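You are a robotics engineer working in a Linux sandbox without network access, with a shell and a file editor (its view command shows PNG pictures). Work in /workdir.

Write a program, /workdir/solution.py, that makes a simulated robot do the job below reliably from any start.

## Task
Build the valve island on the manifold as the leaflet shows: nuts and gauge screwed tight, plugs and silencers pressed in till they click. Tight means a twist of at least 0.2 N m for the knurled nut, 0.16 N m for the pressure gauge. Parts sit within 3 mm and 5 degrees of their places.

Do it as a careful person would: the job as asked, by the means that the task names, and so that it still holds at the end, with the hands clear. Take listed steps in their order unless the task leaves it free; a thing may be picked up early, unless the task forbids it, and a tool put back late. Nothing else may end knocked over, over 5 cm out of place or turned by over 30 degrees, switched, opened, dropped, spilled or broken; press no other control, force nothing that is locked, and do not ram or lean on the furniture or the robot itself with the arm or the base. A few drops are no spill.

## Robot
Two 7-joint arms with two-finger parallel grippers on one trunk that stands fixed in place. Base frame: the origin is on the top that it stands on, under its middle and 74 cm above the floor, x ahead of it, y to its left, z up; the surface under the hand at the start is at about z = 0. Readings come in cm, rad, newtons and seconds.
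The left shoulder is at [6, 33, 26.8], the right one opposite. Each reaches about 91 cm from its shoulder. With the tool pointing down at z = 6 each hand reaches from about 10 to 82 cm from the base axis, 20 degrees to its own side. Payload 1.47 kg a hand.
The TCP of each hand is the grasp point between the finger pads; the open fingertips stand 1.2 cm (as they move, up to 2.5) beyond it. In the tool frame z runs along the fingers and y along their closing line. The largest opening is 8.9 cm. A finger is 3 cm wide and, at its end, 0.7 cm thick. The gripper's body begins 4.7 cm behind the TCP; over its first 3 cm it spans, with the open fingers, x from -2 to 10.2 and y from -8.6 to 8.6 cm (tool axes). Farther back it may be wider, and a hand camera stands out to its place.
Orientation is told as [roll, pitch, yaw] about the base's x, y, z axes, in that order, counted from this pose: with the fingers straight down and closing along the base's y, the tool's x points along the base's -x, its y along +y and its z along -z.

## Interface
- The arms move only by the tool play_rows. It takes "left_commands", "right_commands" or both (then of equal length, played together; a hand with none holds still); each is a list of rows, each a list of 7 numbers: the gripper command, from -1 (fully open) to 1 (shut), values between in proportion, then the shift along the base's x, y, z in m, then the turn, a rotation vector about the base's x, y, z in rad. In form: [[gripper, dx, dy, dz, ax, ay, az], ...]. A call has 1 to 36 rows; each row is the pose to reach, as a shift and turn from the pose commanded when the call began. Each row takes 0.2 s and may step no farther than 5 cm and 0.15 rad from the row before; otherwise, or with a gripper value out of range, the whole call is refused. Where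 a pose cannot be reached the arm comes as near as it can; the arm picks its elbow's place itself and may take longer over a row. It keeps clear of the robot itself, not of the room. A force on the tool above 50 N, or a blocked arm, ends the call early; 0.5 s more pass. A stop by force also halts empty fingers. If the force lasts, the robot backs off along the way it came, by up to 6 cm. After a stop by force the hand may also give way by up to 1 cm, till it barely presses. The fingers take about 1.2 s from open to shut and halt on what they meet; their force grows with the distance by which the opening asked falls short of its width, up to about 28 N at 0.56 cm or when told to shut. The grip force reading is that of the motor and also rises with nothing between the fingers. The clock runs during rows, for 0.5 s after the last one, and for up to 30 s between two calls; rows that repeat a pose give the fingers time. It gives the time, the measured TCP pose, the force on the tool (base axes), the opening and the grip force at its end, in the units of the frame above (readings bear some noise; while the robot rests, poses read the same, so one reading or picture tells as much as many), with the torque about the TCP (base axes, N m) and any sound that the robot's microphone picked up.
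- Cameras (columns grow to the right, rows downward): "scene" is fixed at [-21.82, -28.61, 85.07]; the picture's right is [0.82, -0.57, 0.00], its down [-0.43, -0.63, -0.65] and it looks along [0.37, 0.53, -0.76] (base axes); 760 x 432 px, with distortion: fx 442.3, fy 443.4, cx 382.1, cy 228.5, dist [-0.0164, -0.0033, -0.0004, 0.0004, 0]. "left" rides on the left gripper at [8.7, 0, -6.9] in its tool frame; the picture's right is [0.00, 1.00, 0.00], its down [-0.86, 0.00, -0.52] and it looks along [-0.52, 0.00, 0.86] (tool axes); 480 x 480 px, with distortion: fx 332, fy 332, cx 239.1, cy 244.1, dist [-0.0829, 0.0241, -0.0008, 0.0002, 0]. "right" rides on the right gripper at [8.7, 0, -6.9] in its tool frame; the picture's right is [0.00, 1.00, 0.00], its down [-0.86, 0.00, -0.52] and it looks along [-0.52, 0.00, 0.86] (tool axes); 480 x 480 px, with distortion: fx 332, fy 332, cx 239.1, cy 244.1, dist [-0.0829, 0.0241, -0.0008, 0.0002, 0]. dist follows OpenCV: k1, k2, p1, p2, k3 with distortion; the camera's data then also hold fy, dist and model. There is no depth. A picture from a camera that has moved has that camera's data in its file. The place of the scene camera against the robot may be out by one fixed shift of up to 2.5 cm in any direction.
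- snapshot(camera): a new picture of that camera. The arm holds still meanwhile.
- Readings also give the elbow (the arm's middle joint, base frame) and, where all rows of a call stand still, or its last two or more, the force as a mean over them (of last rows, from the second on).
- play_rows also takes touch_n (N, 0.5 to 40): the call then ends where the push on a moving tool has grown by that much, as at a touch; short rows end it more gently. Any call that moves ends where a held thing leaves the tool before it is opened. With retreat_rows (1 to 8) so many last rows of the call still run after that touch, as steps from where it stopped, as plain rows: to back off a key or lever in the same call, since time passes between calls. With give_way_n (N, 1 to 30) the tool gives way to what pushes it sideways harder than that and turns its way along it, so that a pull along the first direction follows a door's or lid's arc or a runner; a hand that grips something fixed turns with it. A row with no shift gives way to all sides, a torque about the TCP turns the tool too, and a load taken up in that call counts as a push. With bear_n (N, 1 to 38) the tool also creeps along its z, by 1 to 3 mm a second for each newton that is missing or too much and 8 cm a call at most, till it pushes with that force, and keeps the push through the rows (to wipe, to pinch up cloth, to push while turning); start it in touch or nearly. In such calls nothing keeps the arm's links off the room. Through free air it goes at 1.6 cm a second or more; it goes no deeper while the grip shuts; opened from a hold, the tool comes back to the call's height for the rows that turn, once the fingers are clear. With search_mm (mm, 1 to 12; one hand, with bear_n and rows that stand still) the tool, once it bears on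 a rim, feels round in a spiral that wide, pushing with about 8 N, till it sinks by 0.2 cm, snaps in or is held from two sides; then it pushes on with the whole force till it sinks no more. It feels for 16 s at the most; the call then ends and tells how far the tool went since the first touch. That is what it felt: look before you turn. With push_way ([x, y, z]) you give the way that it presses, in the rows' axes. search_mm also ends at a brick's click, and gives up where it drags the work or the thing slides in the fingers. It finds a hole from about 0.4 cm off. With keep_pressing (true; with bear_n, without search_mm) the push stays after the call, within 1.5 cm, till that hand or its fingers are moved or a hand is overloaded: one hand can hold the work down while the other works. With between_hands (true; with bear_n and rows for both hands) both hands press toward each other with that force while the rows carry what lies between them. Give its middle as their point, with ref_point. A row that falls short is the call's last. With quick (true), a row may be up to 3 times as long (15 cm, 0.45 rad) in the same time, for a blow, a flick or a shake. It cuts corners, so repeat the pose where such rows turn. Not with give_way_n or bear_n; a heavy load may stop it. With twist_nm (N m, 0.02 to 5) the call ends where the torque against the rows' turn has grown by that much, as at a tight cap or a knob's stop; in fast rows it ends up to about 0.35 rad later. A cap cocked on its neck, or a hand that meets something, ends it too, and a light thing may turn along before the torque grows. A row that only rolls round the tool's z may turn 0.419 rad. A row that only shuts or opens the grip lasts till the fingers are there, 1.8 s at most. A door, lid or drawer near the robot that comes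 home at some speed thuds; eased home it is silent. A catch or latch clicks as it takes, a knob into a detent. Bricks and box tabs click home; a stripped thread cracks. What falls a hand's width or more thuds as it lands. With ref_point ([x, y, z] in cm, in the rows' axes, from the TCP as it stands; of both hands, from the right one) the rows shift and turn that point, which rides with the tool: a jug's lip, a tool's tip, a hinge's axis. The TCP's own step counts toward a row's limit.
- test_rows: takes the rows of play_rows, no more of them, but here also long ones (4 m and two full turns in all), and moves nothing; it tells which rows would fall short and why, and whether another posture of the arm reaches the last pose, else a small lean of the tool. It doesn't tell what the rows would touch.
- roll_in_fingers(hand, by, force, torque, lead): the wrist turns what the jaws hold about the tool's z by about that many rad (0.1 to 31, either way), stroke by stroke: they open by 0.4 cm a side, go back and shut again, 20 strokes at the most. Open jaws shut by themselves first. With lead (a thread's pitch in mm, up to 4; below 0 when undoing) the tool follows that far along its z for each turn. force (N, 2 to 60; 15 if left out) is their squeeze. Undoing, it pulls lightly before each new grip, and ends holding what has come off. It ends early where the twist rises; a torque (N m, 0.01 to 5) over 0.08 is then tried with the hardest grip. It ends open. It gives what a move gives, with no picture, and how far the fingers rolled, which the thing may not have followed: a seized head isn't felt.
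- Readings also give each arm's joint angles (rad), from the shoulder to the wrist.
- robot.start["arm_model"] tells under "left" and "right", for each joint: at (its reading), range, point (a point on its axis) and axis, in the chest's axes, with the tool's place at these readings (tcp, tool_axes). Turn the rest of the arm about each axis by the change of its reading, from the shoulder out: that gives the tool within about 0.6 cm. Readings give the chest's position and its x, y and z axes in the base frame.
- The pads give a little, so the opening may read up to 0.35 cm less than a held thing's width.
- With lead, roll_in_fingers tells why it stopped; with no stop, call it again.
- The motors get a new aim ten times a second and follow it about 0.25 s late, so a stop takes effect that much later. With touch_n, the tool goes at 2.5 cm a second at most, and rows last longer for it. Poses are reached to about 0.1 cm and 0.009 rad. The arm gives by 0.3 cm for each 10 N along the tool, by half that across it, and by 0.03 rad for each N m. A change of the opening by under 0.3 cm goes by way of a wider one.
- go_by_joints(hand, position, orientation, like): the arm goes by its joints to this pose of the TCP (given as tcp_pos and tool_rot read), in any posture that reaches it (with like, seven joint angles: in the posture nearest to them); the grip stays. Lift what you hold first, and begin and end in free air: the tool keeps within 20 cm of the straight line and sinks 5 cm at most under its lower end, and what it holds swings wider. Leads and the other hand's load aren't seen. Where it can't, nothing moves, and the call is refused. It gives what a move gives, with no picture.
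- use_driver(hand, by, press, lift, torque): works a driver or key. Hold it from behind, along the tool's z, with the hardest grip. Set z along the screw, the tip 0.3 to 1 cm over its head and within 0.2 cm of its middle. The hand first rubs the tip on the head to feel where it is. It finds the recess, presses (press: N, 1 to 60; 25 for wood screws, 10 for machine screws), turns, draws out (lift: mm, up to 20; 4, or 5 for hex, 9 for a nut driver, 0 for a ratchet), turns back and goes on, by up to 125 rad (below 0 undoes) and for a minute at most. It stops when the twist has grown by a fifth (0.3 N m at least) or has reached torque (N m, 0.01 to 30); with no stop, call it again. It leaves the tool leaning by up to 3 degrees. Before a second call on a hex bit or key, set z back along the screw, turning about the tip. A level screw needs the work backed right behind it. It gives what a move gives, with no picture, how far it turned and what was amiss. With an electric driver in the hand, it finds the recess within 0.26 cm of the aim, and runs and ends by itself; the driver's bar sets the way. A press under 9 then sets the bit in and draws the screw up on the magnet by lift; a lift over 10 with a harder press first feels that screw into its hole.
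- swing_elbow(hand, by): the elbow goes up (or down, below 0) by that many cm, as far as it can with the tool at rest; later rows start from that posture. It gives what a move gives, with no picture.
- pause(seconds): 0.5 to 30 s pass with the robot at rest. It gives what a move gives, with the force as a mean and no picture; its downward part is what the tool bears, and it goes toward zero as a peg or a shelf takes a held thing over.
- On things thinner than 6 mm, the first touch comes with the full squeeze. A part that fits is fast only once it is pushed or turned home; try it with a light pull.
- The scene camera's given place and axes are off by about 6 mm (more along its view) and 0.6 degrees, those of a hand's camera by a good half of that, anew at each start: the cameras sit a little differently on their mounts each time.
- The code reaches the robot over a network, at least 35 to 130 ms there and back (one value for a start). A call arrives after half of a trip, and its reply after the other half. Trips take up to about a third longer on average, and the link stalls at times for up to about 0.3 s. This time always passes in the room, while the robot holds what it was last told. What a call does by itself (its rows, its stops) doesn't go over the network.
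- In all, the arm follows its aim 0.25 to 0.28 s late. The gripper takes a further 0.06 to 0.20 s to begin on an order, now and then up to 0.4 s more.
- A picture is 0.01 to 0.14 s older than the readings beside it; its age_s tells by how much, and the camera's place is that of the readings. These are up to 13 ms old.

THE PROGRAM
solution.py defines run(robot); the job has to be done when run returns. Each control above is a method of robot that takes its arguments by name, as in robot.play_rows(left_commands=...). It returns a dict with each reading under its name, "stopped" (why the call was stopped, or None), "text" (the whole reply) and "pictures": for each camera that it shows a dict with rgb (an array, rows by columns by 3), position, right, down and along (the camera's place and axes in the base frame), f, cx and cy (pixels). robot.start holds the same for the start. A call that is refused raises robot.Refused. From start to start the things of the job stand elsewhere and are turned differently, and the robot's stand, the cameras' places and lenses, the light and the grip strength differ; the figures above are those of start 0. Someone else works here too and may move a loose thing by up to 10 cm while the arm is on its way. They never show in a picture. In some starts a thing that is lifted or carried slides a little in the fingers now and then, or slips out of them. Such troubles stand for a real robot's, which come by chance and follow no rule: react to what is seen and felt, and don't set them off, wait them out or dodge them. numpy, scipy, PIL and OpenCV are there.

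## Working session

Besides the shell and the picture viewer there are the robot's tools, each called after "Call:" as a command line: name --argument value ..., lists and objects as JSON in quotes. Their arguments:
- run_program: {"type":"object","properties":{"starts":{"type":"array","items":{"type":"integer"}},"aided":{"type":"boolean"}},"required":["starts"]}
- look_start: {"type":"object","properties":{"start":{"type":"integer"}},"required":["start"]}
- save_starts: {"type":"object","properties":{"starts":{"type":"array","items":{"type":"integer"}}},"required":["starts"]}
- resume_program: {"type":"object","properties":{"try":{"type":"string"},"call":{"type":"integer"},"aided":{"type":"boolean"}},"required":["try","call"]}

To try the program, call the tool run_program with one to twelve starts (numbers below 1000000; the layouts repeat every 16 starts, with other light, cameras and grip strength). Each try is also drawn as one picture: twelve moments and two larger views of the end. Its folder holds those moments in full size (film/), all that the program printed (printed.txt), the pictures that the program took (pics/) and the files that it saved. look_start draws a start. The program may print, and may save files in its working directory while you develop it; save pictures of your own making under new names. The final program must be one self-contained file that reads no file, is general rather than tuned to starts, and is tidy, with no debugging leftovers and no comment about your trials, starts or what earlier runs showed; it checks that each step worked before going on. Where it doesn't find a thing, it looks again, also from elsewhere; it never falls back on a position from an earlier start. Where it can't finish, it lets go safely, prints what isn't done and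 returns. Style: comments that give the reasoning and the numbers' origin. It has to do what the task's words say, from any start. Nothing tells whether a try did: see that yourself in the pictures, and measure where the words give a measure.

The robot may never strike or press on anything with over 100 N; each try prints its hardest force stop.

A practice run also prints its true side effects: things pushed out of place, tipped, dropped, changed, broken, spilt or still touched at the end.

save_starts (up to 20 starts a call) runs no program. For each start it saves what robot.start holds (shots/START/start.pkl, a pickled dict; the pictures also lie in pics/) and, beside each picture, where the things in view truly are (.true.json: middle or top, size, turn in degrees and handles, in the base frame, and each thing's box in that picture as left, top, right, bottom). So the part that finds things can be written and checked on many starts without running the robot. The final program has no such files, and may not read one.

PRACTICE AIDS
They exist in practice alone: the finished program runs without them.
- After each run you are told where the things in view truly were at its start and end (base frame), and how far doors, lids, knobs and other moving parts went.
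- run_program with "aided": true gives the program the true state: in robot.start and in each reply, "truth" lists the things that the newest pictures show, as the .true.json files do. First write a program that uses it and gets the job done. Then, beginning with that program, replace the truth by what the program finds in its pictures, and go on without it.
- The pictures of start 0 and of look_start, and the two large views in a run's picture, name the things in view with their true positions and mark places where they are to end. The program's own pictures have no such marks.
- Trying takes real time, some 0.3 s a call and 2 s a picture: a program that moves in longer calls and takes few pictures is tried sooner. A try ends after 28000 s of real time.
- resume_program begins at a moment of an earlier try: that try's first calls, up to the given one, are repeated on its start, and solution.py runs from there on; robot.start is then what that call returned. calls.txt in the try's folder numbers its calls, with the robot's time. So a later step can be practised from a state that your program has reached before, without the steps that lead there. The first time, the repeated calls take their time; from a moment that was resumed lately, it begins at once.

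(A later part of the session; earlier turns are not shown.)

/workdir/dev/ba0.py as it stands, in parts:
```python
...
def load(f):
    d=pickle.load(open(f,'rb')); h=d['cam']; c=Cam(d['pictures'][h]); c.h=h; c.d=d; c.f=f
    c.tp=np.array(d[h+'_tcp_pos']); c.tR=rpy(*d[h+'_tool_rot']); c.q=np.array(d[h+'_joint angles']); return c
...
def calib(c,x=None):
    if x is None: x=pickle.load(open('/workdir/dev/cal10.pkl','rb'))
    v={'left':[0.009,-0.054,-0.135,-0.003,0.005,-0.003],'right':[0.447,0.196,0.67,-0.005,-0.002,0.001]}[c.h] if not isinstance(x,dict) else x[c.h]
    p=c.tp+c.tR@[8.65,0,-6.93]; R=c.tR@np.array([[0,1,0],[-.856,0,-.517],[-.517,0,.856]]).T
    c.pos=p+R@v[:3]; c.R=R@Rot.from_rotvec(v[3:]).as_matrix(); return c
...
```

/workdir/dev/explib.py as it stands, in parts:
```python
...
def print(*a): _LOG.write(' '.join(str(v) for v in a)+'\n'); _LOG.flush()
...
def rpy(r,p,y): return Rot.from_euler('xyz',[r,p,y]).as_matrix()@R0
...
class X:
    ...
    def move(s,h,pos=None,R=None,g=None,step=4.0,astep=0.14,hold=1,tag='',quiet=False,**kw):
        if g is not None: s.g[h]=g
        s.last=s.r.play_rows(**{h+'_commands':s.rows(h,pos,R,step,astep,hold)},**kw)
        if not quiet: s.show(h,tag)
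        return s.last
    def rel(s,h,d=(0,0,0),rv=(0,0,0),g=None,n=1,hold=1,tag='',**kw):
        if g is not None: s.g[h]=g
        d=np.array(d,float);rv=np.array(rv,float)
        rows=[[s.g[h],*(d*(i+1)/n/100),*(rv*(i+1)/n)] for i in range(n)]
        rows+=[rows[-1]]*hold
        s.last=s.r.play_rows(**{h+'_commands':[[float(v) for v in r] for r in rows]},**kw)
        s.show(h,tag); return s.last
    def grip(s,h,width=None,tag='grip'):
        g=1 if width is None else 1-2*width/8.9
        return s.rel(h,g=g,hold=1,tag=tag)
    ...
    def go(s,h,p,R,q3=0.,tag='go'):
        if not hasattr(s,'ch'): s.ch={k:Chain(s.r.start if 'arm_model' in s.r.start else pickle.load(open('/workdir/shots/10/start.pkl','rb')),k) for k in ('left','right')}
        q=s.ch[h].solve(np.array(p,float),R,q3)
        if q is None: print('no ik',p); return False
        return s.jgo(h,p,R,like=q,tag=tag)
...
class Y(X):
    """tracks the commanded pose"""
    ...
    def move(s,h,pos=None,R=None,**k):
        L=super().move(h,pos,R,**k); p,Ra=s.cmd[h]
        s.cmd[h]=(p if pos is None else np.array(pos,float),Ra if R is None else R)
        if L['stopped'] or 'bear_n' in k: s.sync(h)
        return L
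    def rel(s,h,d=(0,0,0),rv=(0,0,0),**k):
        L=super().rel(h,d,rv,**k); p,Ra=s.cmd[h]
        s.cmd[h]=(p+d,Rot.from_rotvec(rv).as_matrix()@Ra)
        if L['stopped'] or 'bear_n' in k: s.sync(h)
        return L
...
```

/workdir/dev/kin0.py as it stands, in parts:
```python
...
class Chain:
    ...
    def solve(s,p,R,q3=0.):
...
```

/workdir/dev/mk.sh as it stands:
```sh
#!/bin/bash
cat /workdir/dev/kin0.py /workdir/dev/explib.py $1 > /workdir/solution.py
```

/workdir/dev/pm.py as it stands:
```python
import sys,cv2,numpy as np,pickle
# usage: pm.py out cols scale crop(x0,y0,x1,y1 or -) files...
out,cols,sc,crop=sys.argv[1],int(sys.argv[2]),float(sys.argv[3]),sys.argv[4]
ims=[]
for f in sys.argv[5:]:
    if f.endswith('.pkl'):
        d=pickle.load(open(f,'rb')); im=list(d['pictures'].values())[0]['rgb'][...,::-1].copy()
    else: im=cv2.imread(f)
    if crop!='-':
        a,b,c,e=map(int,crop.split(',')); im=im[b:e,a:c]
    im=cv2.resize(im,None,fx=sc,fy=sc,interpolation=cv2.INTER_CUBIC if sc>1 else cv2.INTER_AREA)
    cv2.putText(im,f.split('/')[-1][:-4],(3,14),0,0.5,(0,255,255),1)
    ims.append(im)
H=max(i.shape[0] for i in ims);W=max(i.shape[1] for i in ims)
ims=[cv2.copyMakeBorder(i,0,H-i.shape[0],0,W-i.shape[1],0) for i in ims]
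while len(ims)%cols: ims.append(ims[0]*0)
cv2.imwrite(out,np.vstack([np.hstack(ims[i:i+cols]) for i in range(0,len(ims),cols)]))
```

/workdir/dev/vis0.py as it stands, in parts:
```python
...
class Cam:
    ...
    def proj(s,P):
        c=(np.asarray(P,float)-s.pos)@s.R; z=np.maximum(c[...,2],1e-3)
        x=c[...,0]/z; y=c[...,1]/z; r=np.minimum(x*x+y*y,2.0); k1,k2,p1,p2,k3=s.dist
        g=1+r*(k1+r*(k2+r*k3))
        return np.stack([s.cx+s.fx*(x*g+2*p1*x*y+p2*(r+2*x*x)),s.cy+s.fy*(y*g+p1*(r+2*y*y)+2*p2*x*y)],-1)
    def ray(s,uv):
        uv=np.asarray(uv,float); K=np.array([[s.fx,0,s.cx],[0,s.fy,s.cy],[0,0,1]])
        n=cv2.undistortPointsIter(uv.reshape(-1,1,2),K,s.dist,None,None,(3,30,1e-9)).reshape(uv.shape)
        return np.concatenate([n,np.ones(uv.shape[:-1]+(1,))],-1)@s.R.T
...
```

Call:
resume_program --try "runs/009_start10" --call 290

```text
start 10: the program ran to its end; ended at 554 s after 50 calls; force stops 0; side effects: none; picture: runs/012_start10/film.png
truly, at the start (base frame, cm): blue lift valve middle [20.0, 32.1, 1.8], turned 85.0 degrees; black coil middle [6.7, 9.2, 1.4], turned 101.0 degrees; gold stroke valve middle [44.3, 55.3, 1.8], turned 67.0 degrees; black coil middle [24.8, 60.5, 1.4], turned 2.0 degrees; black coil middle [39.6, 42.8, 1.4], turned 76.0 degrees; blue lift valve middle [10.5, 24.5, 1.8], turned -76.0 degrees; black coil middle [30.8, 36.3, 1.4], turned 173.0 degrees; knurled nut middle [29.6, -22.0, 2.8], turned -88.0 degrees; grey plug middle [9.0, -19.4, 1.8], turned 94.0 degrees; knurled nut middle [21.0, -22.3, 2.8], turned -87.0 degrees; grey plug middle [9.0, -8.7, 1.6], turned 93.0 degrees; knurled nut middle [21.5, -30.5, 2.8], turned -54.0 degrees; grey plug middle [40.1, -29.5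, 1.6], turned 135.0 degrees; knurled nut middle [26.1, -35.5, 2.8], turned -79.0 degrees; grey plug middle [30.6, -45.8, 1.6], turned 36.0 degrees; white silencer middle [33.3, -10.0, 2.3], turned 33.0 degrees
truly, at the end (base frame, cm): blue lift valve middle [20.0, 32.1, 1.8], turned 85.0 degrees; black coil middle [6.7, 9.2, 1.4], turned 101.0 degrees; gold stroke valve middle [20.8, 6.8, 4.6], turned -90.0 degrees; black coil middle [24.8, 60.5, 1.4], turned 2.0 degrees; gold stroke valve middle [7.4, 53.1, 1.8], turned 152.0 degrees; black coil middle [21.2, 6.8, 7.2], turned -90.0 degrees; blue lift valve middle [10.5, 24.5, 1.8], turned -76.0 degrees; black coil middle [30.8, 36.3, 1.4], turned 173.0 degrees; knurled nut middle [23.4, 6.8, 9.4], turned 178.0 degrees; grey plug middle [9.0, -19.4, 1.8], turned 94.0 degrees; knurled nut middle [21.0, -22.3, 2.8], turned -87.0 degrees; grey plug middle [9.0, -8.7, 1.6], turned 93.0 degrees; knurled nut middle [21.5, -30.5, 2.8], turned -54.0 degrees; grey plug middle [18.3, 6.8, 9.4], turned -90.0 degrees; knurled nut middle [26.1, -35.5, 2.8], turned -79.0 degrees; white silencer middle [18.4, 18.8, 3.7], turned -147.0 degrees
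```

```bash
cd /workdir/runs/012_start10; cut -c1-420 log.txt; python /workdir/dev/pm.py /tmp/a.png 3 1.2 - s*.pkl
```

```text
 t 521.9 r [18.41, 19.01, 25.84] [0.003, -0.002, -1.572] F [-0.7, 1.1, 0.8] T [0.01, 0.0, -0.01] op 8.87 gf 0.0  
go t 524.1 r [14.64, 0.01, 25.88] [0.002, -0.247, 3.136] F [0.1, -0.4, 0.2] T [0.01, 0.01, 0.01] op 8.87 gf 0.1  
go t 525.8 r [10.39, -10.59, 25.21] [-0.005, -0.304, 2.243] F [0.2, -0.1, 0.3] T [0.01, 0.01, -0.02] op 8.87 gf 0.1  
go t 527.5 r [17.81, -12.17, 44.19] [-0.004, -0.598, 2.546] F [0.0, -0.1, -0.2] T [0.01, -0.05, 0.0] op 8.87 gf 0.1  
go t 529.6 r [4.89, -0.0, 27.79] [0.003, 0.206, -3.14] F [-0.4, 0.3, 0.5] T [-0.02, -0.01, 0.01] op 8.87 gf 0.0  
go t 531.5 r [5.41, -12.31, 23.26] [0.002, -0.347, 1.838] F [0.6, -1.2, 0.4] T [-0.02, -0.02, 0.02] op 8.87 gf 0.1  
go t 534.4 r [30.05, -3.93, 26.04] [0.001, -0.002, 3.136] F [0.0, -0.2, 0.0] T [0.03, 0.02, 0.02] op 8.87 gf 0.1  
 t 535.4 r [29.99, -3.92, 26.05] [0.001, 0.0, 3.136] F [0.3, -1.3, -0.8] T [0.0, 0.02, -0.02] op 8.87 gf 0.0  
mast yaw3.1 g-1 [20, 0, 3.3] (-0.5, 0, 0) {'stopped': None, 'right hand would fall short': "row 28, 29, 30, 31, 32, 33, 34 (row 28: the arm would meet the robot's body; short by 0.6 cm and 0.0 rad; no clear posture reaches the last pose from here)"} right hand would fall short: row 28, 29, 30, 31, 32, 33, 34 (row 28: the arm would meet the robot's body; short by 0.6 cm and 0.0 rad; no clear posture reaches the last p
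mast yaw3.1 g-1 [20, 0, 12] (-0.5, 0, 0) {'stopped': None, 'right hand would fall short': "row 33, 34 (row 33: the arm would meet the robot's body; short by 0.8 cm and 0.0 rad; no clear posture reaches the last pose from here; it does with the tool turned by [-0.192, 0.192, 0.0] rad about the base axes)"} right hand would fall short: row 33, 34 (row 33: the arm would meet the robot's body; short by 0.8 cm and 0.0 rad
mast yaw3.1 g-1 [20, 0, 24] (-0.5, 0, 0) {'stopped': None, 'every row is in reach': ''} every row is in reach
 t 537.3 r [29.99, -3.92, 26.05] [0.002, 0.0, -3.14] F [-0.3, 0.8, -0.3] T [0.0, 0.0, -0.01] op 4.41 gf 0.1  
mast yaw3.1 g0 [20, 0, 3.3] (-0.5, 0, 0) {'stopped': None, 'right hand would fall short': "row 28, 29, 30, 31, 32, 33, 34 (row 28: the arm would meet the robot's body; short by 0.6 cm and 0.0 rad; no clear posture reaches the last pose from here)"} right hand would fall short: row 28, 29, 30, 31, 32, 33, 34 (row 28: the arm would meet the robot's body; short by 0.6 cm and 0.0 rad; no clear posture reaches the last po
mast yaw3.1 g0 [20, 0, 12] (-0.5, 0, 0) {'stopped': None, 'right hand would fall short': "row 33, 34 (row 33: the arm would meet the robot's body; short by 0.8 cm and 0.0 rad; no clear posture reaches the last pose from here; it does with the tool turned by [0.0, 0.524, 0.0] rad about the base axes)"} right hand would fall short: row 33, 34 (row 33: the arm would meet the robot's body; short by 0.8 cm and 0.0 rad; no
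mast yaw3.1 g0 [20, 0, 24] (-0.5, 0, 0) {'stopped': None, 'every row is in reach': ''} every row is in reach
side yaw3.1 [5, -18, 3.3] (0, 0.5, 0) {'stopped': None, 'right hand would fall short': 'row 1, 2, 3, 4, 5, 24, 25, 26, 27, 28, 29, 30, 31, 32, 33, 34 (row 1: joint 2, 4 at its end (1 is at the shoulder); short by 3.8 cm and 0.0 rad; no clear posture reaches the last pose from here)'} right hand would fall short: row 1, 2, 3, 4, 5, 24, 25, 26, 27, 28, 29, 30, 31, 32, 33, 34 (row 1: joint 2, 4 at its end (1 is at the s
own yaw3.1 [28, -33, 3.3] (-0.6, 0, 0) {'stopped': None, 'right hand would fall short': 'row 10, 11, 12, 13, 14, 15, 16, 17, 18, 19, 20, 21, 22, 23, 24, 25, 26, 27, 28, 29, 30, 31, 32, 33, 34 (row 10: joint 4 at its end (1 is at the shoulder); short by 0.8 cm and 0.0 rad; no clear posture reaches the last pose from here)'} right hand would fall short: row 10, 11, 12, 13, 14, 15, 16, 17, 18, 19, 20, 21, 22, 23, 24, 25
other yaw3.1 [14, 15, 3.3] (-0.2, 0.5, 0) {'stopped': None, 'right hand would fall short': 'row 8, 9, 10, 11, 12, 13, 14, 15, 16, 17, 18, 19, 20, 21, 22, 23, 24, 25, 26, 27, 28, 29, 30, 31, 32, 33, 34 (row 8: the arm would meet the other arm; short by 0.8 cm and 0.0 rad; no clear posture reaches the last pose from here)'} right hand would fall short: row 8, 9, 10, 11, 12, 13, 14, 15, 16, 17, 18, 19, 20, 21, 22, 23, 2
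arm yaw3.1 [34, 5, 30] (0, 0.7, 0) {'stopped': None, 'right hand would fall short': 'row 33, 34 (row 33: the arm is stretched; short by 0.6 cm and 0.0 rad; no clear posture reaches the last pose from here; it does with the tool turned by [0.262, 0.0, 0.0] rad about the base axes)'} right hand would fall short: row 33, 34 (row 33: the arm is stretched; short by 0.6 cm and 0.0 rad; no clear posture reaches the last pos
go t 540.2 r [30.03, -3.95, 26.02] [-0.002, 0.0, 1.567] F [0.4, 0.2, 0.1] T [0.02, 0.03, -0.01] op 4.41 gf 0.1  
 t 541.9 r [30.03, -3.95, 26.01] [-0.002, 0.0, 1.567] F [-0.1, 0.1, 0.0] T [0.02, 0.02, 0.0] op 8.89 gf 0.0  
mast yaw1.6 g-1 [20, 0, 3.3] (-0.5, 0, 0) {'stopped': None, 'right hand would fall short': "row 19, 20, 21, 22, 23, 24, 25, 26, 27, 28, 29, 30, 31, 32, 33, 34 (row 19: the arm would meet the robot's body; short by 0.6 cm and 0.0 rad; no clear posture reaches the last pose from here)"} right hand would fall short: row 19, 20, 21, 22, 23, 24, 25, 26, 27, 28, 29, 30, 31, 32, 33, 34 (row 19: the arm would meet the robot'
mast yaw1.6 g-1 [20, 0, 12] (-0.5, 0, 0) {'stopped': None, 'right hand would fall short': "row 25, 26, 27, 28, 29, 30, 31, 32, 33, 34 (row 25: the arm would meet the robot's body; short by 0.4 cm and 0.0 rad; no clear posture reaches the last pose from here)"} right hand would fall short: row 25, 26, 27, 28, 29, 30, 31, 32, 33, 34 (row 25: the arm would meet the robot's body; short by 0.4 cm and 0.0 rad; no clear pos
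mast yaw1.6 g-1 [20, 0, 24] (-0.5, 0, 0) {'stopped': None, 'right hand would fall short': "row 32, 33, 34 (row 32: the arm would meet the robot's body; short by 0.7 cm and 0.0 rad; no clear posture reaches the last pose from here; it does with the tool turned by [-0.367, 0.367, 0.0] rad about the base axes)"} right hand would fall short: row 32, 33, 34 (row 32: the arm would meet the robot's body; short by 0.7 cm and
 t 543.8 r [30.03, -3.95, 26.01] [-0.002, 0.0, 1.567] F [-0.1, -0.6, 0.6] T [0.0, 0.0, 0.01] op 4.44 gf 0.0  
mast yaw1.6 g0 [20, 0, 3.3] (-0.5, 0, 0) {'stopped': None, 'right hand would fall short': "row 21, 22, 23, 24, 25, 26, 27, 28, 29, 30, 31, 32, 33, 34 (row 21: the arm would meet the robot's body; short by 0.5 cm and 0.0 rad; no clear posture reaches the last pose from here)"} right hand would fall short: row 21, 22, 23, 24, 25, 26, 27, 28, 29, 30, 31, 32, 33, 34 (row 21: the arm would meet the robot's body; short by 
mast yaw1.6 g0 [20, 0, 12] (-0.5, 0, 0) {'stopped': None, 'right hand would fall short': "row 28, 29, 30, 31, 32, 33, 34 (row 28: the arm would meet the robot's body; short by 0.8 cm and 0.0 rad; no clear posture reaches the last pose from here)"} right hand would fall short: row 28, 29, 30, 31, 32, 33, 34 (row 28: the arm would meet the robot's body; short by 0.8 cm and 0.0 rad; no clear posture reaches the last pos
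mast yaw1.6 g0 [20, 0, 24] (-0.5, 0, 0) {'stopped': None, 'right hand would fall short': "row 34 (row 34: the arm would meet the robot's body; short by 0.7 cm and 0.0 rad; no clear posture reaches the last pose from here; it does with the tool turned by [-0.192, 0.192, 0.0] rad about the base axes)"} right hand would fall short: row 34 (row 34: the arm would meet the robot's body; short by 0.7 cm and 0.0 rad; no clea
side yaw1.6 [5, -18, 3.3] (0, 0.5, 0) {'stopped': None, 'right hand would fall short': "row 1, 2, 3, 4, 5, 6, 7, 8, 9, 10, 11, 12, 13, 14, 15, 16, 17, 25, 26, 27, 28, 29, 30, 31, 32, 33, 34 (row 1: the arm would meet the robot's body; short by 8.7 cm and 0.0 rad; no clear posture reaches the last pose from here)"} right hand would fall short: row 1, 2, 3, 4, 5, 6, 7, 8, 9, 10, 11, 12, 13, 14, 15, 16, 17, 25, 26, 27, 
own yaw1.6 [28, -33, 3.3] (-0.6, 0, 0) {'stopped': None, 'right hand would fall short': 'row 10, 11, 12, 13, 14, 15, 16, 17, 18, 19, 20, 21, 22, 23, 24, 25, 26, 27, 28, 29, 30, 31, 32, 33, 34 (row 10: joint 4 at its end (1 is at the shoulder); short by 0.8 cm and 0.0 rad; no clear posture reaches the last pose from here)'} right hand would fall short: row 10, 11, 12, 13, 14, 15, 16, 17, 18, 19, 20, 21, 22, 23, 24, 25
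other yaw1.6 [14, 15, 3.3] (-0.2, 0.5, 0) {'stopped': None, 'right hand would fall short': 'row 8, 9, 10, 11, 12, 13, 14, 15, 16, 17, 18, 19, 20, 21, 22, 23, 24, 25, 26, 27, 28, 29, 30, 31, 32, 33, 34 (row 8: the arm would meet the other arm; short by 0.8 cm and 0.0 rad; no clear posture reaches the last pose from here)'} right hand would fall short: row 8, 9, 10, 11, 12, 13, 14, 15, 16, 17, 18, 19, 20, 21, 22, 23, 2
arm yaw1.6 [34, 5, 30] (0, 0.7, 0) {'stopped': None, 'right hand would fall short': 'row 33, 34 (row 33: the arm is stretched; short by 0.6 cm and 0.0 rad; no clear posture reaches the last pose from here; it does with the tool turned by [0.262, 0.0, 0.0] rad about the base axes)'} right hand would fall short: row 33, 34 (row 33: the arm is stretched; short by 0.6 cm and 0.0 rad; no clear posture reaches the last pos
go t 550.2 r [30.01, -4.02, 26.0] [0.002, 0.0, -0.002] F [-0.2, 0.4, 0.0] T [0.02, 0.03, 0.0] op 4.44 gf 0.0  
 t 552.0 r [30.01, -4.02, 26.0] [0.002, 0.0, -0.002] F [0.1, 0.3, 0.3] T [0.02, 0.04, 0.01] op 8.85 gf 0.1  
mast yaw0.0 g-1 [26, 0, 3.3] (-0.5, 0, 0) {'stopped': None, 'right hand would fall short': "row 30, 31, 32, 33, 34 (row 30: the arm would meet the robot's body; short by 0.8 cm and 0.0 rad; no clear posture reaches the last pose from here; it does with the tool turned by [0.0, 0.262, 0.0] rad about the base axes)"} right hand would fall short: row 30, 31, 32, 33, 34 (row 30: the arm would meet the robot's body; short
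mast yaw0.0 g-1 [26, 0, 12] (-0.5, 0, 0) {'stopped': None, 'right hand would fall short': "row 34 (row 34: the arm would meet the robot's body; short by 0.5 cm and 0.0 rad; no clear posture reaches the last pose from here; it does with the tool turned by [-0.192, 0.192, 0.0] rad about the base axes)"} right hand would fall short: row 34 (row 34: the arm would meet the robot's body; short by 0.5 cm and 0.0 rad; no cle
mast yaw0.0 g-1 [26, 0, 24] (-0.5, 0, 0) {'stopped': None, 'every row is in reach': ''} every row is in reach
 t 554.0 r [30.02, -4.02, 26.0] [0.002, 0.0, -0.002] F [-0.1, 0.6, 0.6] T [-0.05, -0.01, 0.01] op 4.45 gf 0.1  
mast yaw0.0 g0 [26, 0, 3.3] (-0.5, 0, 0) {'stopped': None, 'right hand would fall short': "row 30, 31, 32, 33, 34 (row 30: the arm would meet the robot's body; short by 0.8 cm and 0.0 rad; no clear posture reaches the last pose from here; it does with the tool turned by [0.0, 0.262, 0.0] rad about the base axes)"} right hand would fall short: row 30, 31, 32, 33, 34 (row 30: the arm would meet the robot's body; short 
mast yaw0.0 g0 [26, 0, 12] (-0.5, 0, 0) {'stopped': None, 'right hand would fall short': "row 34 (row 34: the arm would meet the robot's body; short by 0.5 cm and 0.0 rad; no clear posture reaches the last pose from here; it does with the tool turned by [-0.192, 0.192, 0.0] rad about the base axes)"} right hand would fall short: row 34 (row 34: the arm would meet the robot's body; short by 0.5 cm and 0.0 rad; no clea
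mast yaw0.0 g0 [26, 0, 24] (-0.5, 0, 0) {'stopped': None, 'every row is in reach': ''} every row is in reach
side yaw0.0 [5, -18, 3.3] (0, 0.5, 0) {'stopped': None, 'right hand would fall short': 'row 1, 2, 3, 4, 5, 24, 25, 26, 27, 28, 29, 30, 31, 32, 33, 34 (row 1: joint 2, 4 at its end (1 is at the shoulder); short by 3.8 cm and 0.0 rad; no clear posture reaches the last pose from here)'} right hand would fall short: row 1, 2, 3, 4, 5, 24, 25, 26, 27, 28, 29, 30, 31, 32, 33, 34 (row 1: joint 2, 4 at its end (1 is at the s
own yaw0.0 [28, -33, 3.3] (-0.6, 0, 0) {'stopped': None, 'right hand would fall short': "row 8, 9, 10, 11, 12, 13, 14, 15, 16, 17, 18, 19, 20, 21, 22, 23, 24, 25, 26, 27, 28, 29, 30, 31, 32, 33, 34 (row 8: the arm would meet the robot's body; short by 0.4 cm and 0.0 rad; no clear posture reaches the last pose from here)"} right hand would fall short: row 8, 9, 10, 11, 12, 13, 14, 15, 16, 17, 18, 19, 20, 21, 22, 23, 2
other yaw0.0 [14, 15, 3.3] (-0.2, 0.5, 0) {'stopped': None, 'right hand would fall short': 'row 8, 9, 10, 11, 12, 13, 14, 15, 16, 17, 18, 19, 20, 21, 22, 23, 24, 25, 26, 27, 28, 29, 30, 31, 32, 33, 34 (row 8: the arm would meet the other arm; short by 0.8 cm and 0.0 rad; no clear posture reaches the last pose from here)'} right hand would fall short: row 8, 9, 10, 11, 12, 13, 14, 15, 16, 17, 18, 19, 20, 21, 22, 23, 2
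arm yaw0.0 [34, 5, 30] (0, 0.7, 0) {'stopped': None, 'right hand would fall short': 'row 33, 34 (row 33: the arm is stretched; short by 0.6 cm and 0.0 rad; no clear posture reaches the last pose from here; it does with the tool turned by [0.262, 0.0, 0.0] rad about the base axes)'} right hand would fall short: row 33, 34 (row 33: the arm is stretched; short by 0.6 cm and 0.0 rad; no clear posture reaches the last pos
```

View /tmp/a.png

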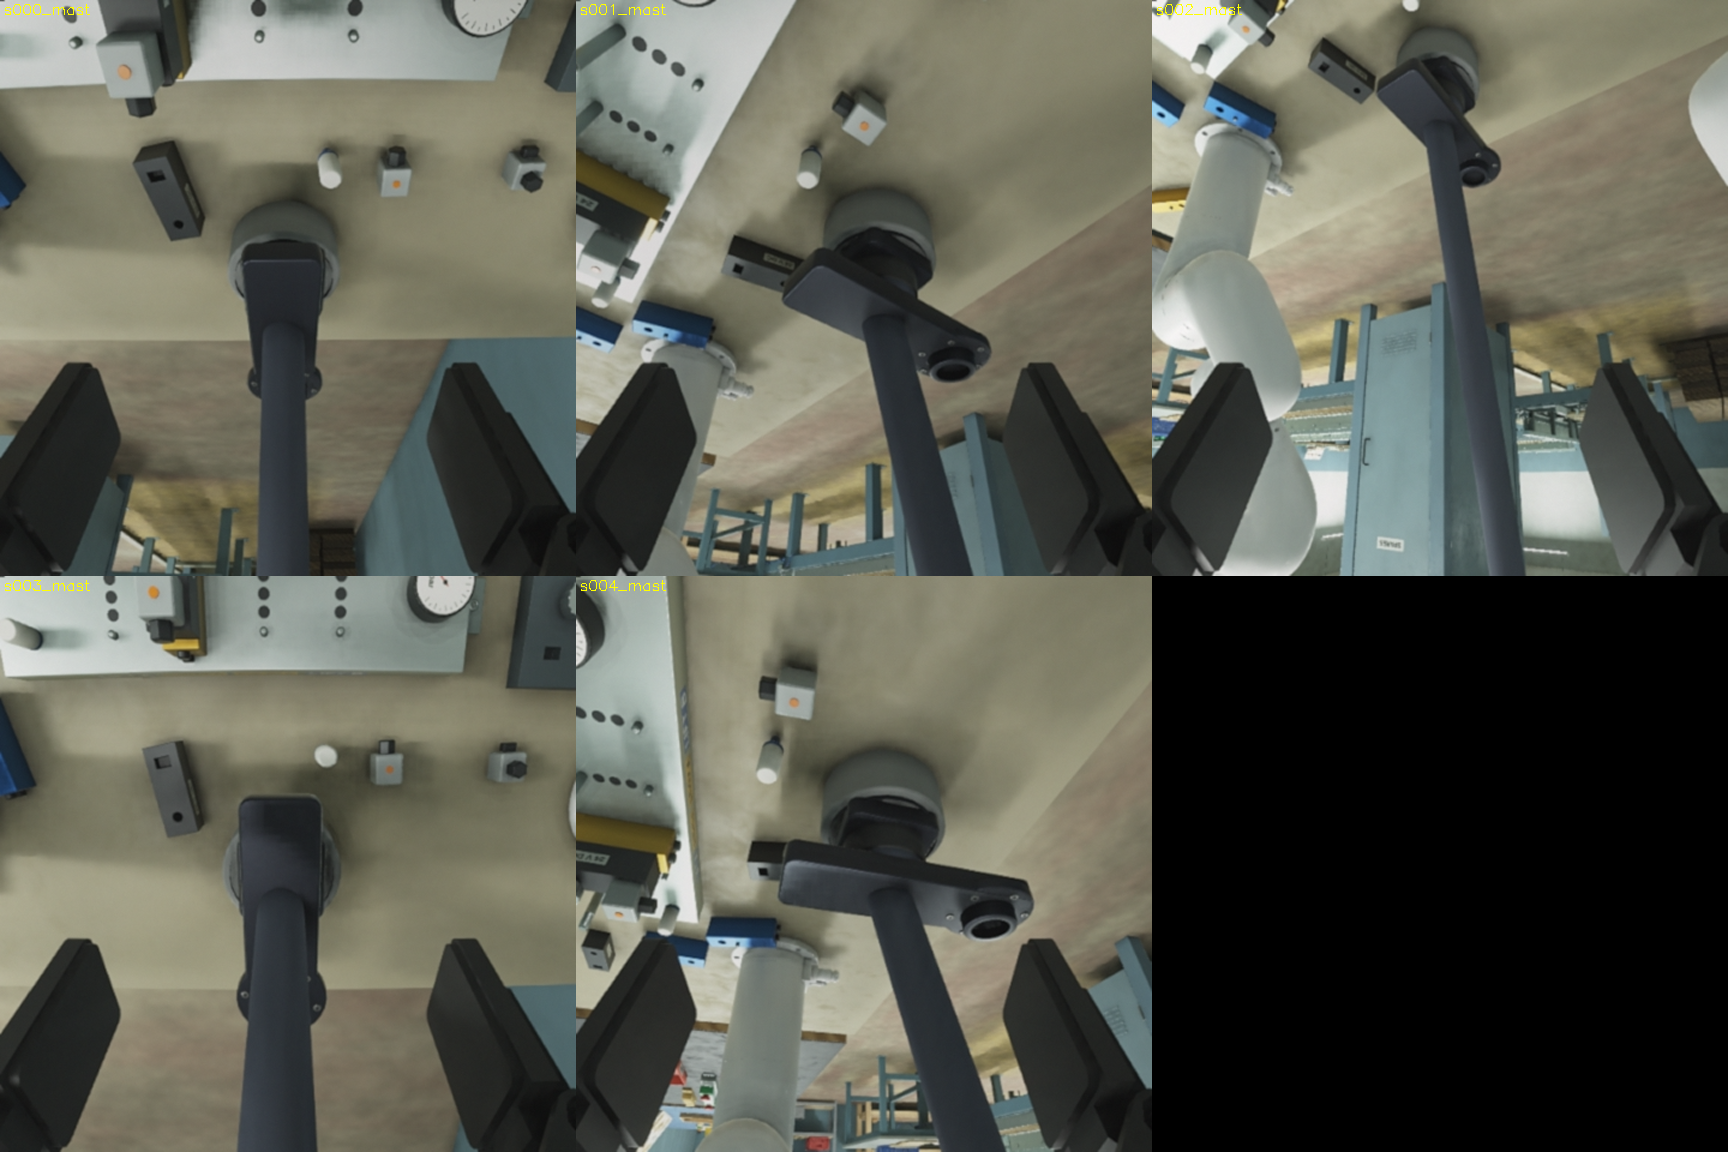

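```bash
cd /workdir; cat > /tmp/m.py <<'EOF'
import sys; sys.path.insert(0,'/workdir/dev')
from ba0 import *
cams=[calib(load(f)) for f in sorted(glob.glob('runs/012_start10/s*mast.pkl'))]
def tri(obs):
    A=np.zeros((3,3));b=np.zeros(3)
    for k,(u,v) in obs:
        c=cams[k]; d=c.ray(np.array([(u-576*(k%3))/1.2,(v-576*(k//3))/1.2])); d/=np.linalg.norm(d); M=np.eye(3)-np.outer(d,d); A+=M;b+=M@c.pos
    return np.linalg.solve(A,b)
print('front mid top',tri([(0,(283,260)),(3,(280,799)),(4,(783,876)),(1,(800,283))]))
print('pole foot',tri([(0,(285,335)),(3,(283,905)),(4,(893,900)),(1,(884,326)),(2,(1441,128))]))
print('rear ring',tri([(4,(990,926)),(1,(953,370)),(2,(1474,177))]))
ims=[]
for c in cams:
    im=cv2.resize(c.rgb[...,::-1],None,fx=1.2,fy=1.2)
    def line(P,col=(0,0,255)): cv2.polylines(im,[(c.proj(np.array(P,float))*1.2).astype(np.int32)],False,col,1)
    t=np.linspace(0,6.3,40)
    for z in (0,4.0): line(np.c_[4.7*np.cos(t),4.7*np.sin(t),0*t+z])
    for z in (10.2,12): line([(6.3,2.6,z),(6.3,-2.6,z),(-9,-2.6,z),(-9,2.6,z),(6.3,2.6,z)],(0,255,0))
    for s in np.linspace(0,40,9): line(np.c_[0-0.26*s+1.5*np.cos(t),1.5*np.sin(t),0*t+12+s],(255,255,0))
    ims.append(im)
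cv2.imwrite('/tmp/a.png',np.vstack([np.hstack(ims[:3]),np.hstack(ims[3:]+[ims[0]*0])]))
EOF
python /tmp/m.py
```

```text
front mid top [ 7.158 -0.081 10.416]
pole foot [-0.299 -0.241 10.75 ]
rear ring [-8.046 -0.079 11.802]
```

View /tmp/a.png

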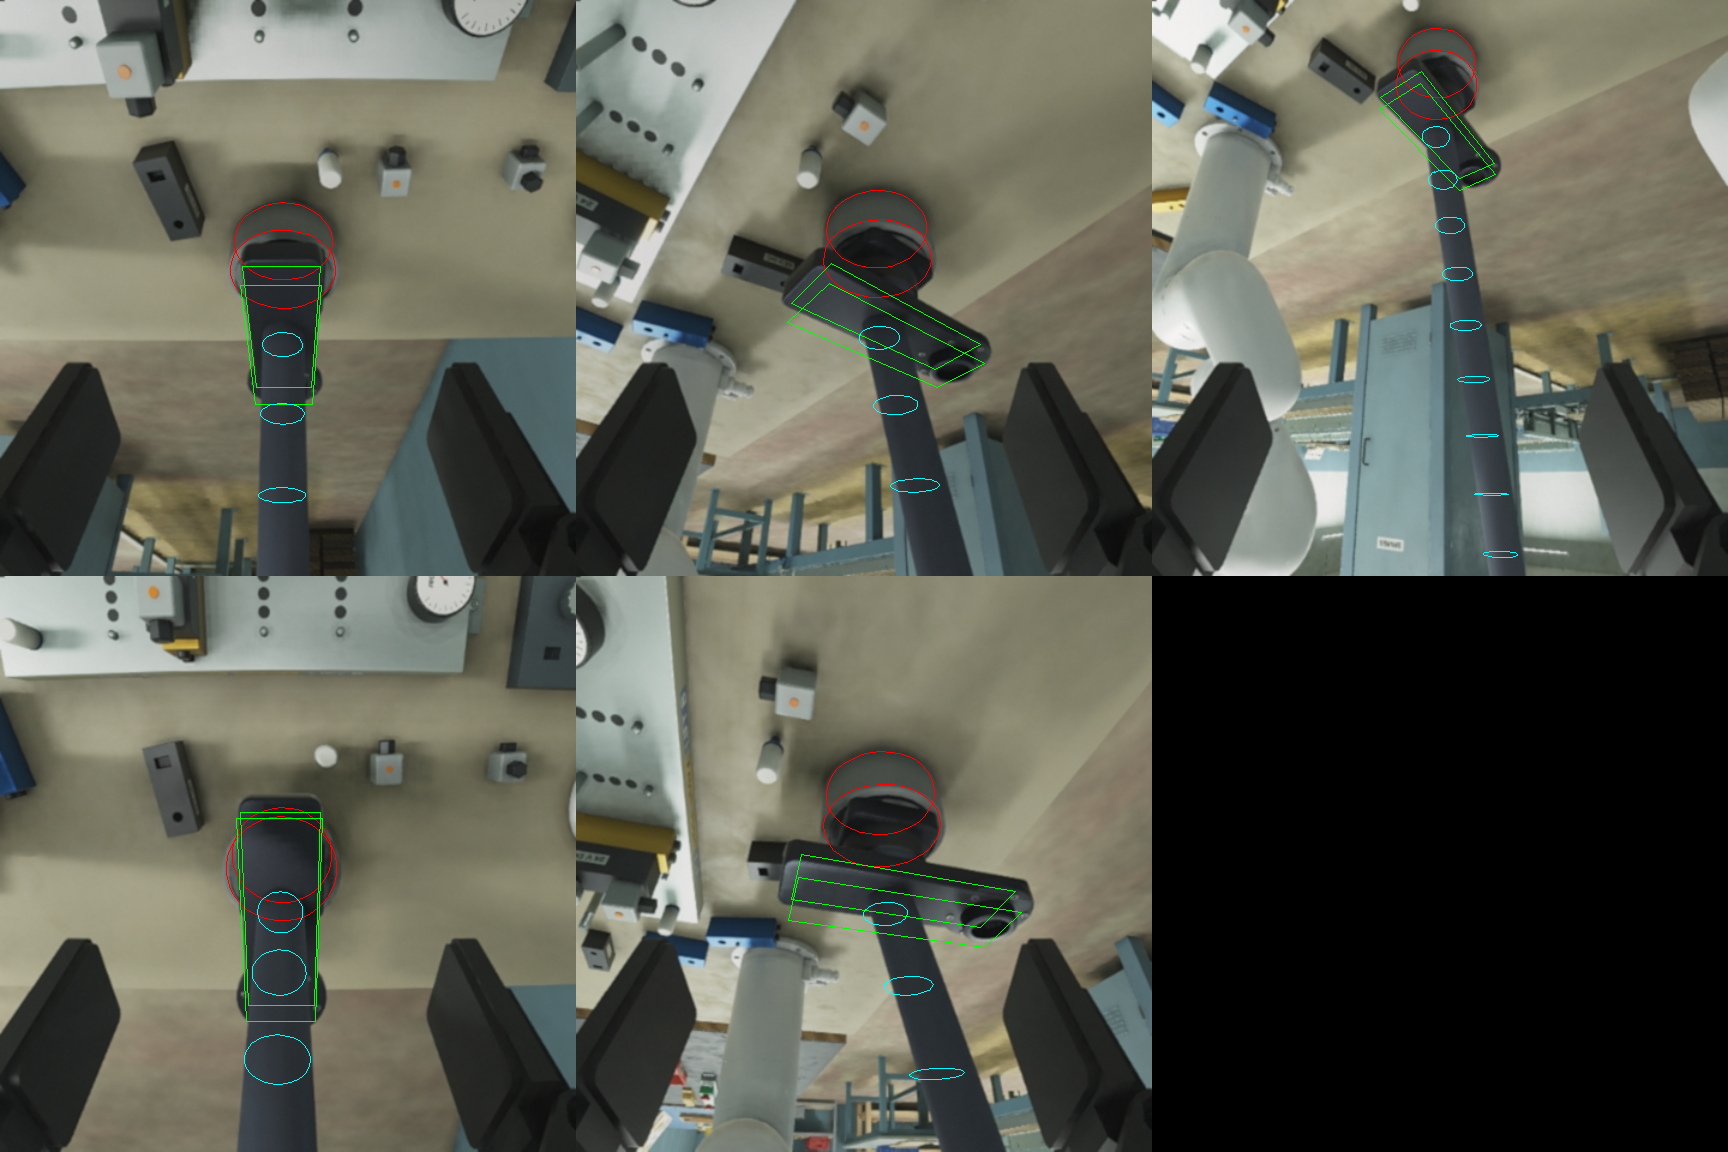

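```bash
cd /workdir
cat > dev/e12.py <<'EOF'
def run(robot):
    x=Y(robot); pi=math.pi; h='right'
    x.g[h]=-1; x.rel(h,(0,0,8),n=2)
    def top(p,z,name):
        R=rpy(0,0,pi); x.grip(h); x.go(h,[p[0],p[1],20],R); x.move(h,[p[0],p[1],z+1.0],R,step=2); x.rel(h,(0,0,-2),n=8,touch_n=3,tag='TOP '+name); x.rel(h,(0,0,8),n=3)
    def curve(p,yaw,w,name):
        R=rpy(0,0,yaw); x.grip(h,w+1.2); x.go(h,[p[0],p[1],20],R); x.move(h,np.array(p)+[0,0,1],R,step=2); x.move(h,p,R); x.grip(h)
        for k in range(22):
            L=x.rel(h,rv=(0,0,-0.05),hold=2,tag=name); print('    ',L[h+'_joint angles'])
            if 'crack' in L['text']: break
        x.grip(h,w+1.2); x.rel(h,(0,0,12),n=4)
    top((23.4,6.8),12.7,'nut'); top((21,-11),8.2,'gauge')
    curve([23.4,6.8,11.5],pi+0.7,2.6,'NUT'); curve([21,-11,5.7],pi/2+0.7,4.2,'GAUGE')
EOF
dev/mk.sh dev/e12.py
```

```text
(no output)
```

Call:
resume_program --try "runs/009_start10" --call 290

```text
start 10: the program ran to its end; ended at 614 s after 69 calls; force stops 0; side effects: none; picture: runs/013_start10/film.png
truly, at the start (base frame, cm): blue lift valve middle [20.0, 32.1, 1.8], turned 85.0 degrees; black coil middle [6.7, 9.2, 1.4], turned 101.0 degrees; gold stroke valve middle [44.3, 55.3, 1.8], turned 67.0 degrees; black coil middle [24.8, 60.5, 1.4], turned 2.0 degrees; black coil middle [39.6, 42.8, 1.4], turned 76.0 degrees; blue lift valve middle [10.5, 24.5, 1.8], turned -76.0 degrees; black coil middle [30.8, 36.3, 1.4], turned 173.0 degrees; knurled nut middle [29.6, -22.0, 2.8], turned -88.0 degrees; grey plug middle [9.0, -19.4, 1.8], turned 94.0 degrees; knurled nut middle [21.0, -22.3, 2.8], turned -87.0 degrees; grey plug middle [9.0, -8.7, 1.6], turned 93.0 degrees; knurled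 nut middle [21.5, -30.5, 2.8], turned -54.0 degrees; grey plug middle [40.1, -29.5, 1.6], turned 135.0 degrees; knurled nut middle [26.1, -35.5, 2.8], turned -79.0 degrees; grey plug middle [30.6, -45.8, 1.6], turned 36.0 degrees; white silencer middle [33.3, -10.0, 2.3], turned 33.0 degrees
truly, at the end (base frame, cm): blue lift valve middle [20.0, 32.1, 1.8], turned 85.0 degrees; black coil middle [6.7, 9.2, 1.4], turned 101.0 degrees; gold stroke valve middle [20.8, 6.8, 4.6], turned -90.0 degrees; black coil middle [24.8, 60.5, 1.4], turned 2.0 degrees; gold stroke valve middle [7.4, 53.1, 1.8], turned 152.0 degrees; black coil middle [21.2, 6.8, 7.2], turned -90.0 degrees; blue lift valve middle [10.5, 24.5, 1.8], turned -76.0 degrees; black coil middle [30.8, 36.3, 1.4], turned 173.0 degrees; knurled nut middle [23.4, 6.8, 9.4], turned 173.0 degrees; grey plug middle [9.0, -19.4, 1.8], turned 94.0 degrees; knurled nut middle [21.0, -22.3, 2.8], turned -87.0 degrees; grey plug middle [9.0, -8.7, 1.6], turned 93.0 degrees; knurled nut middle [21.5, -30.5, 2.8], turned -54.0 degrees; grey plug middle [18.3, 6.8, 9.4], turned -90.0 degrees; knurled nut middle [26.1, -35.5, 2.8], turned -79.0 degrees; grey plug middle [30.6, -45.8, 1.6], turned 36.0 degrees
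```

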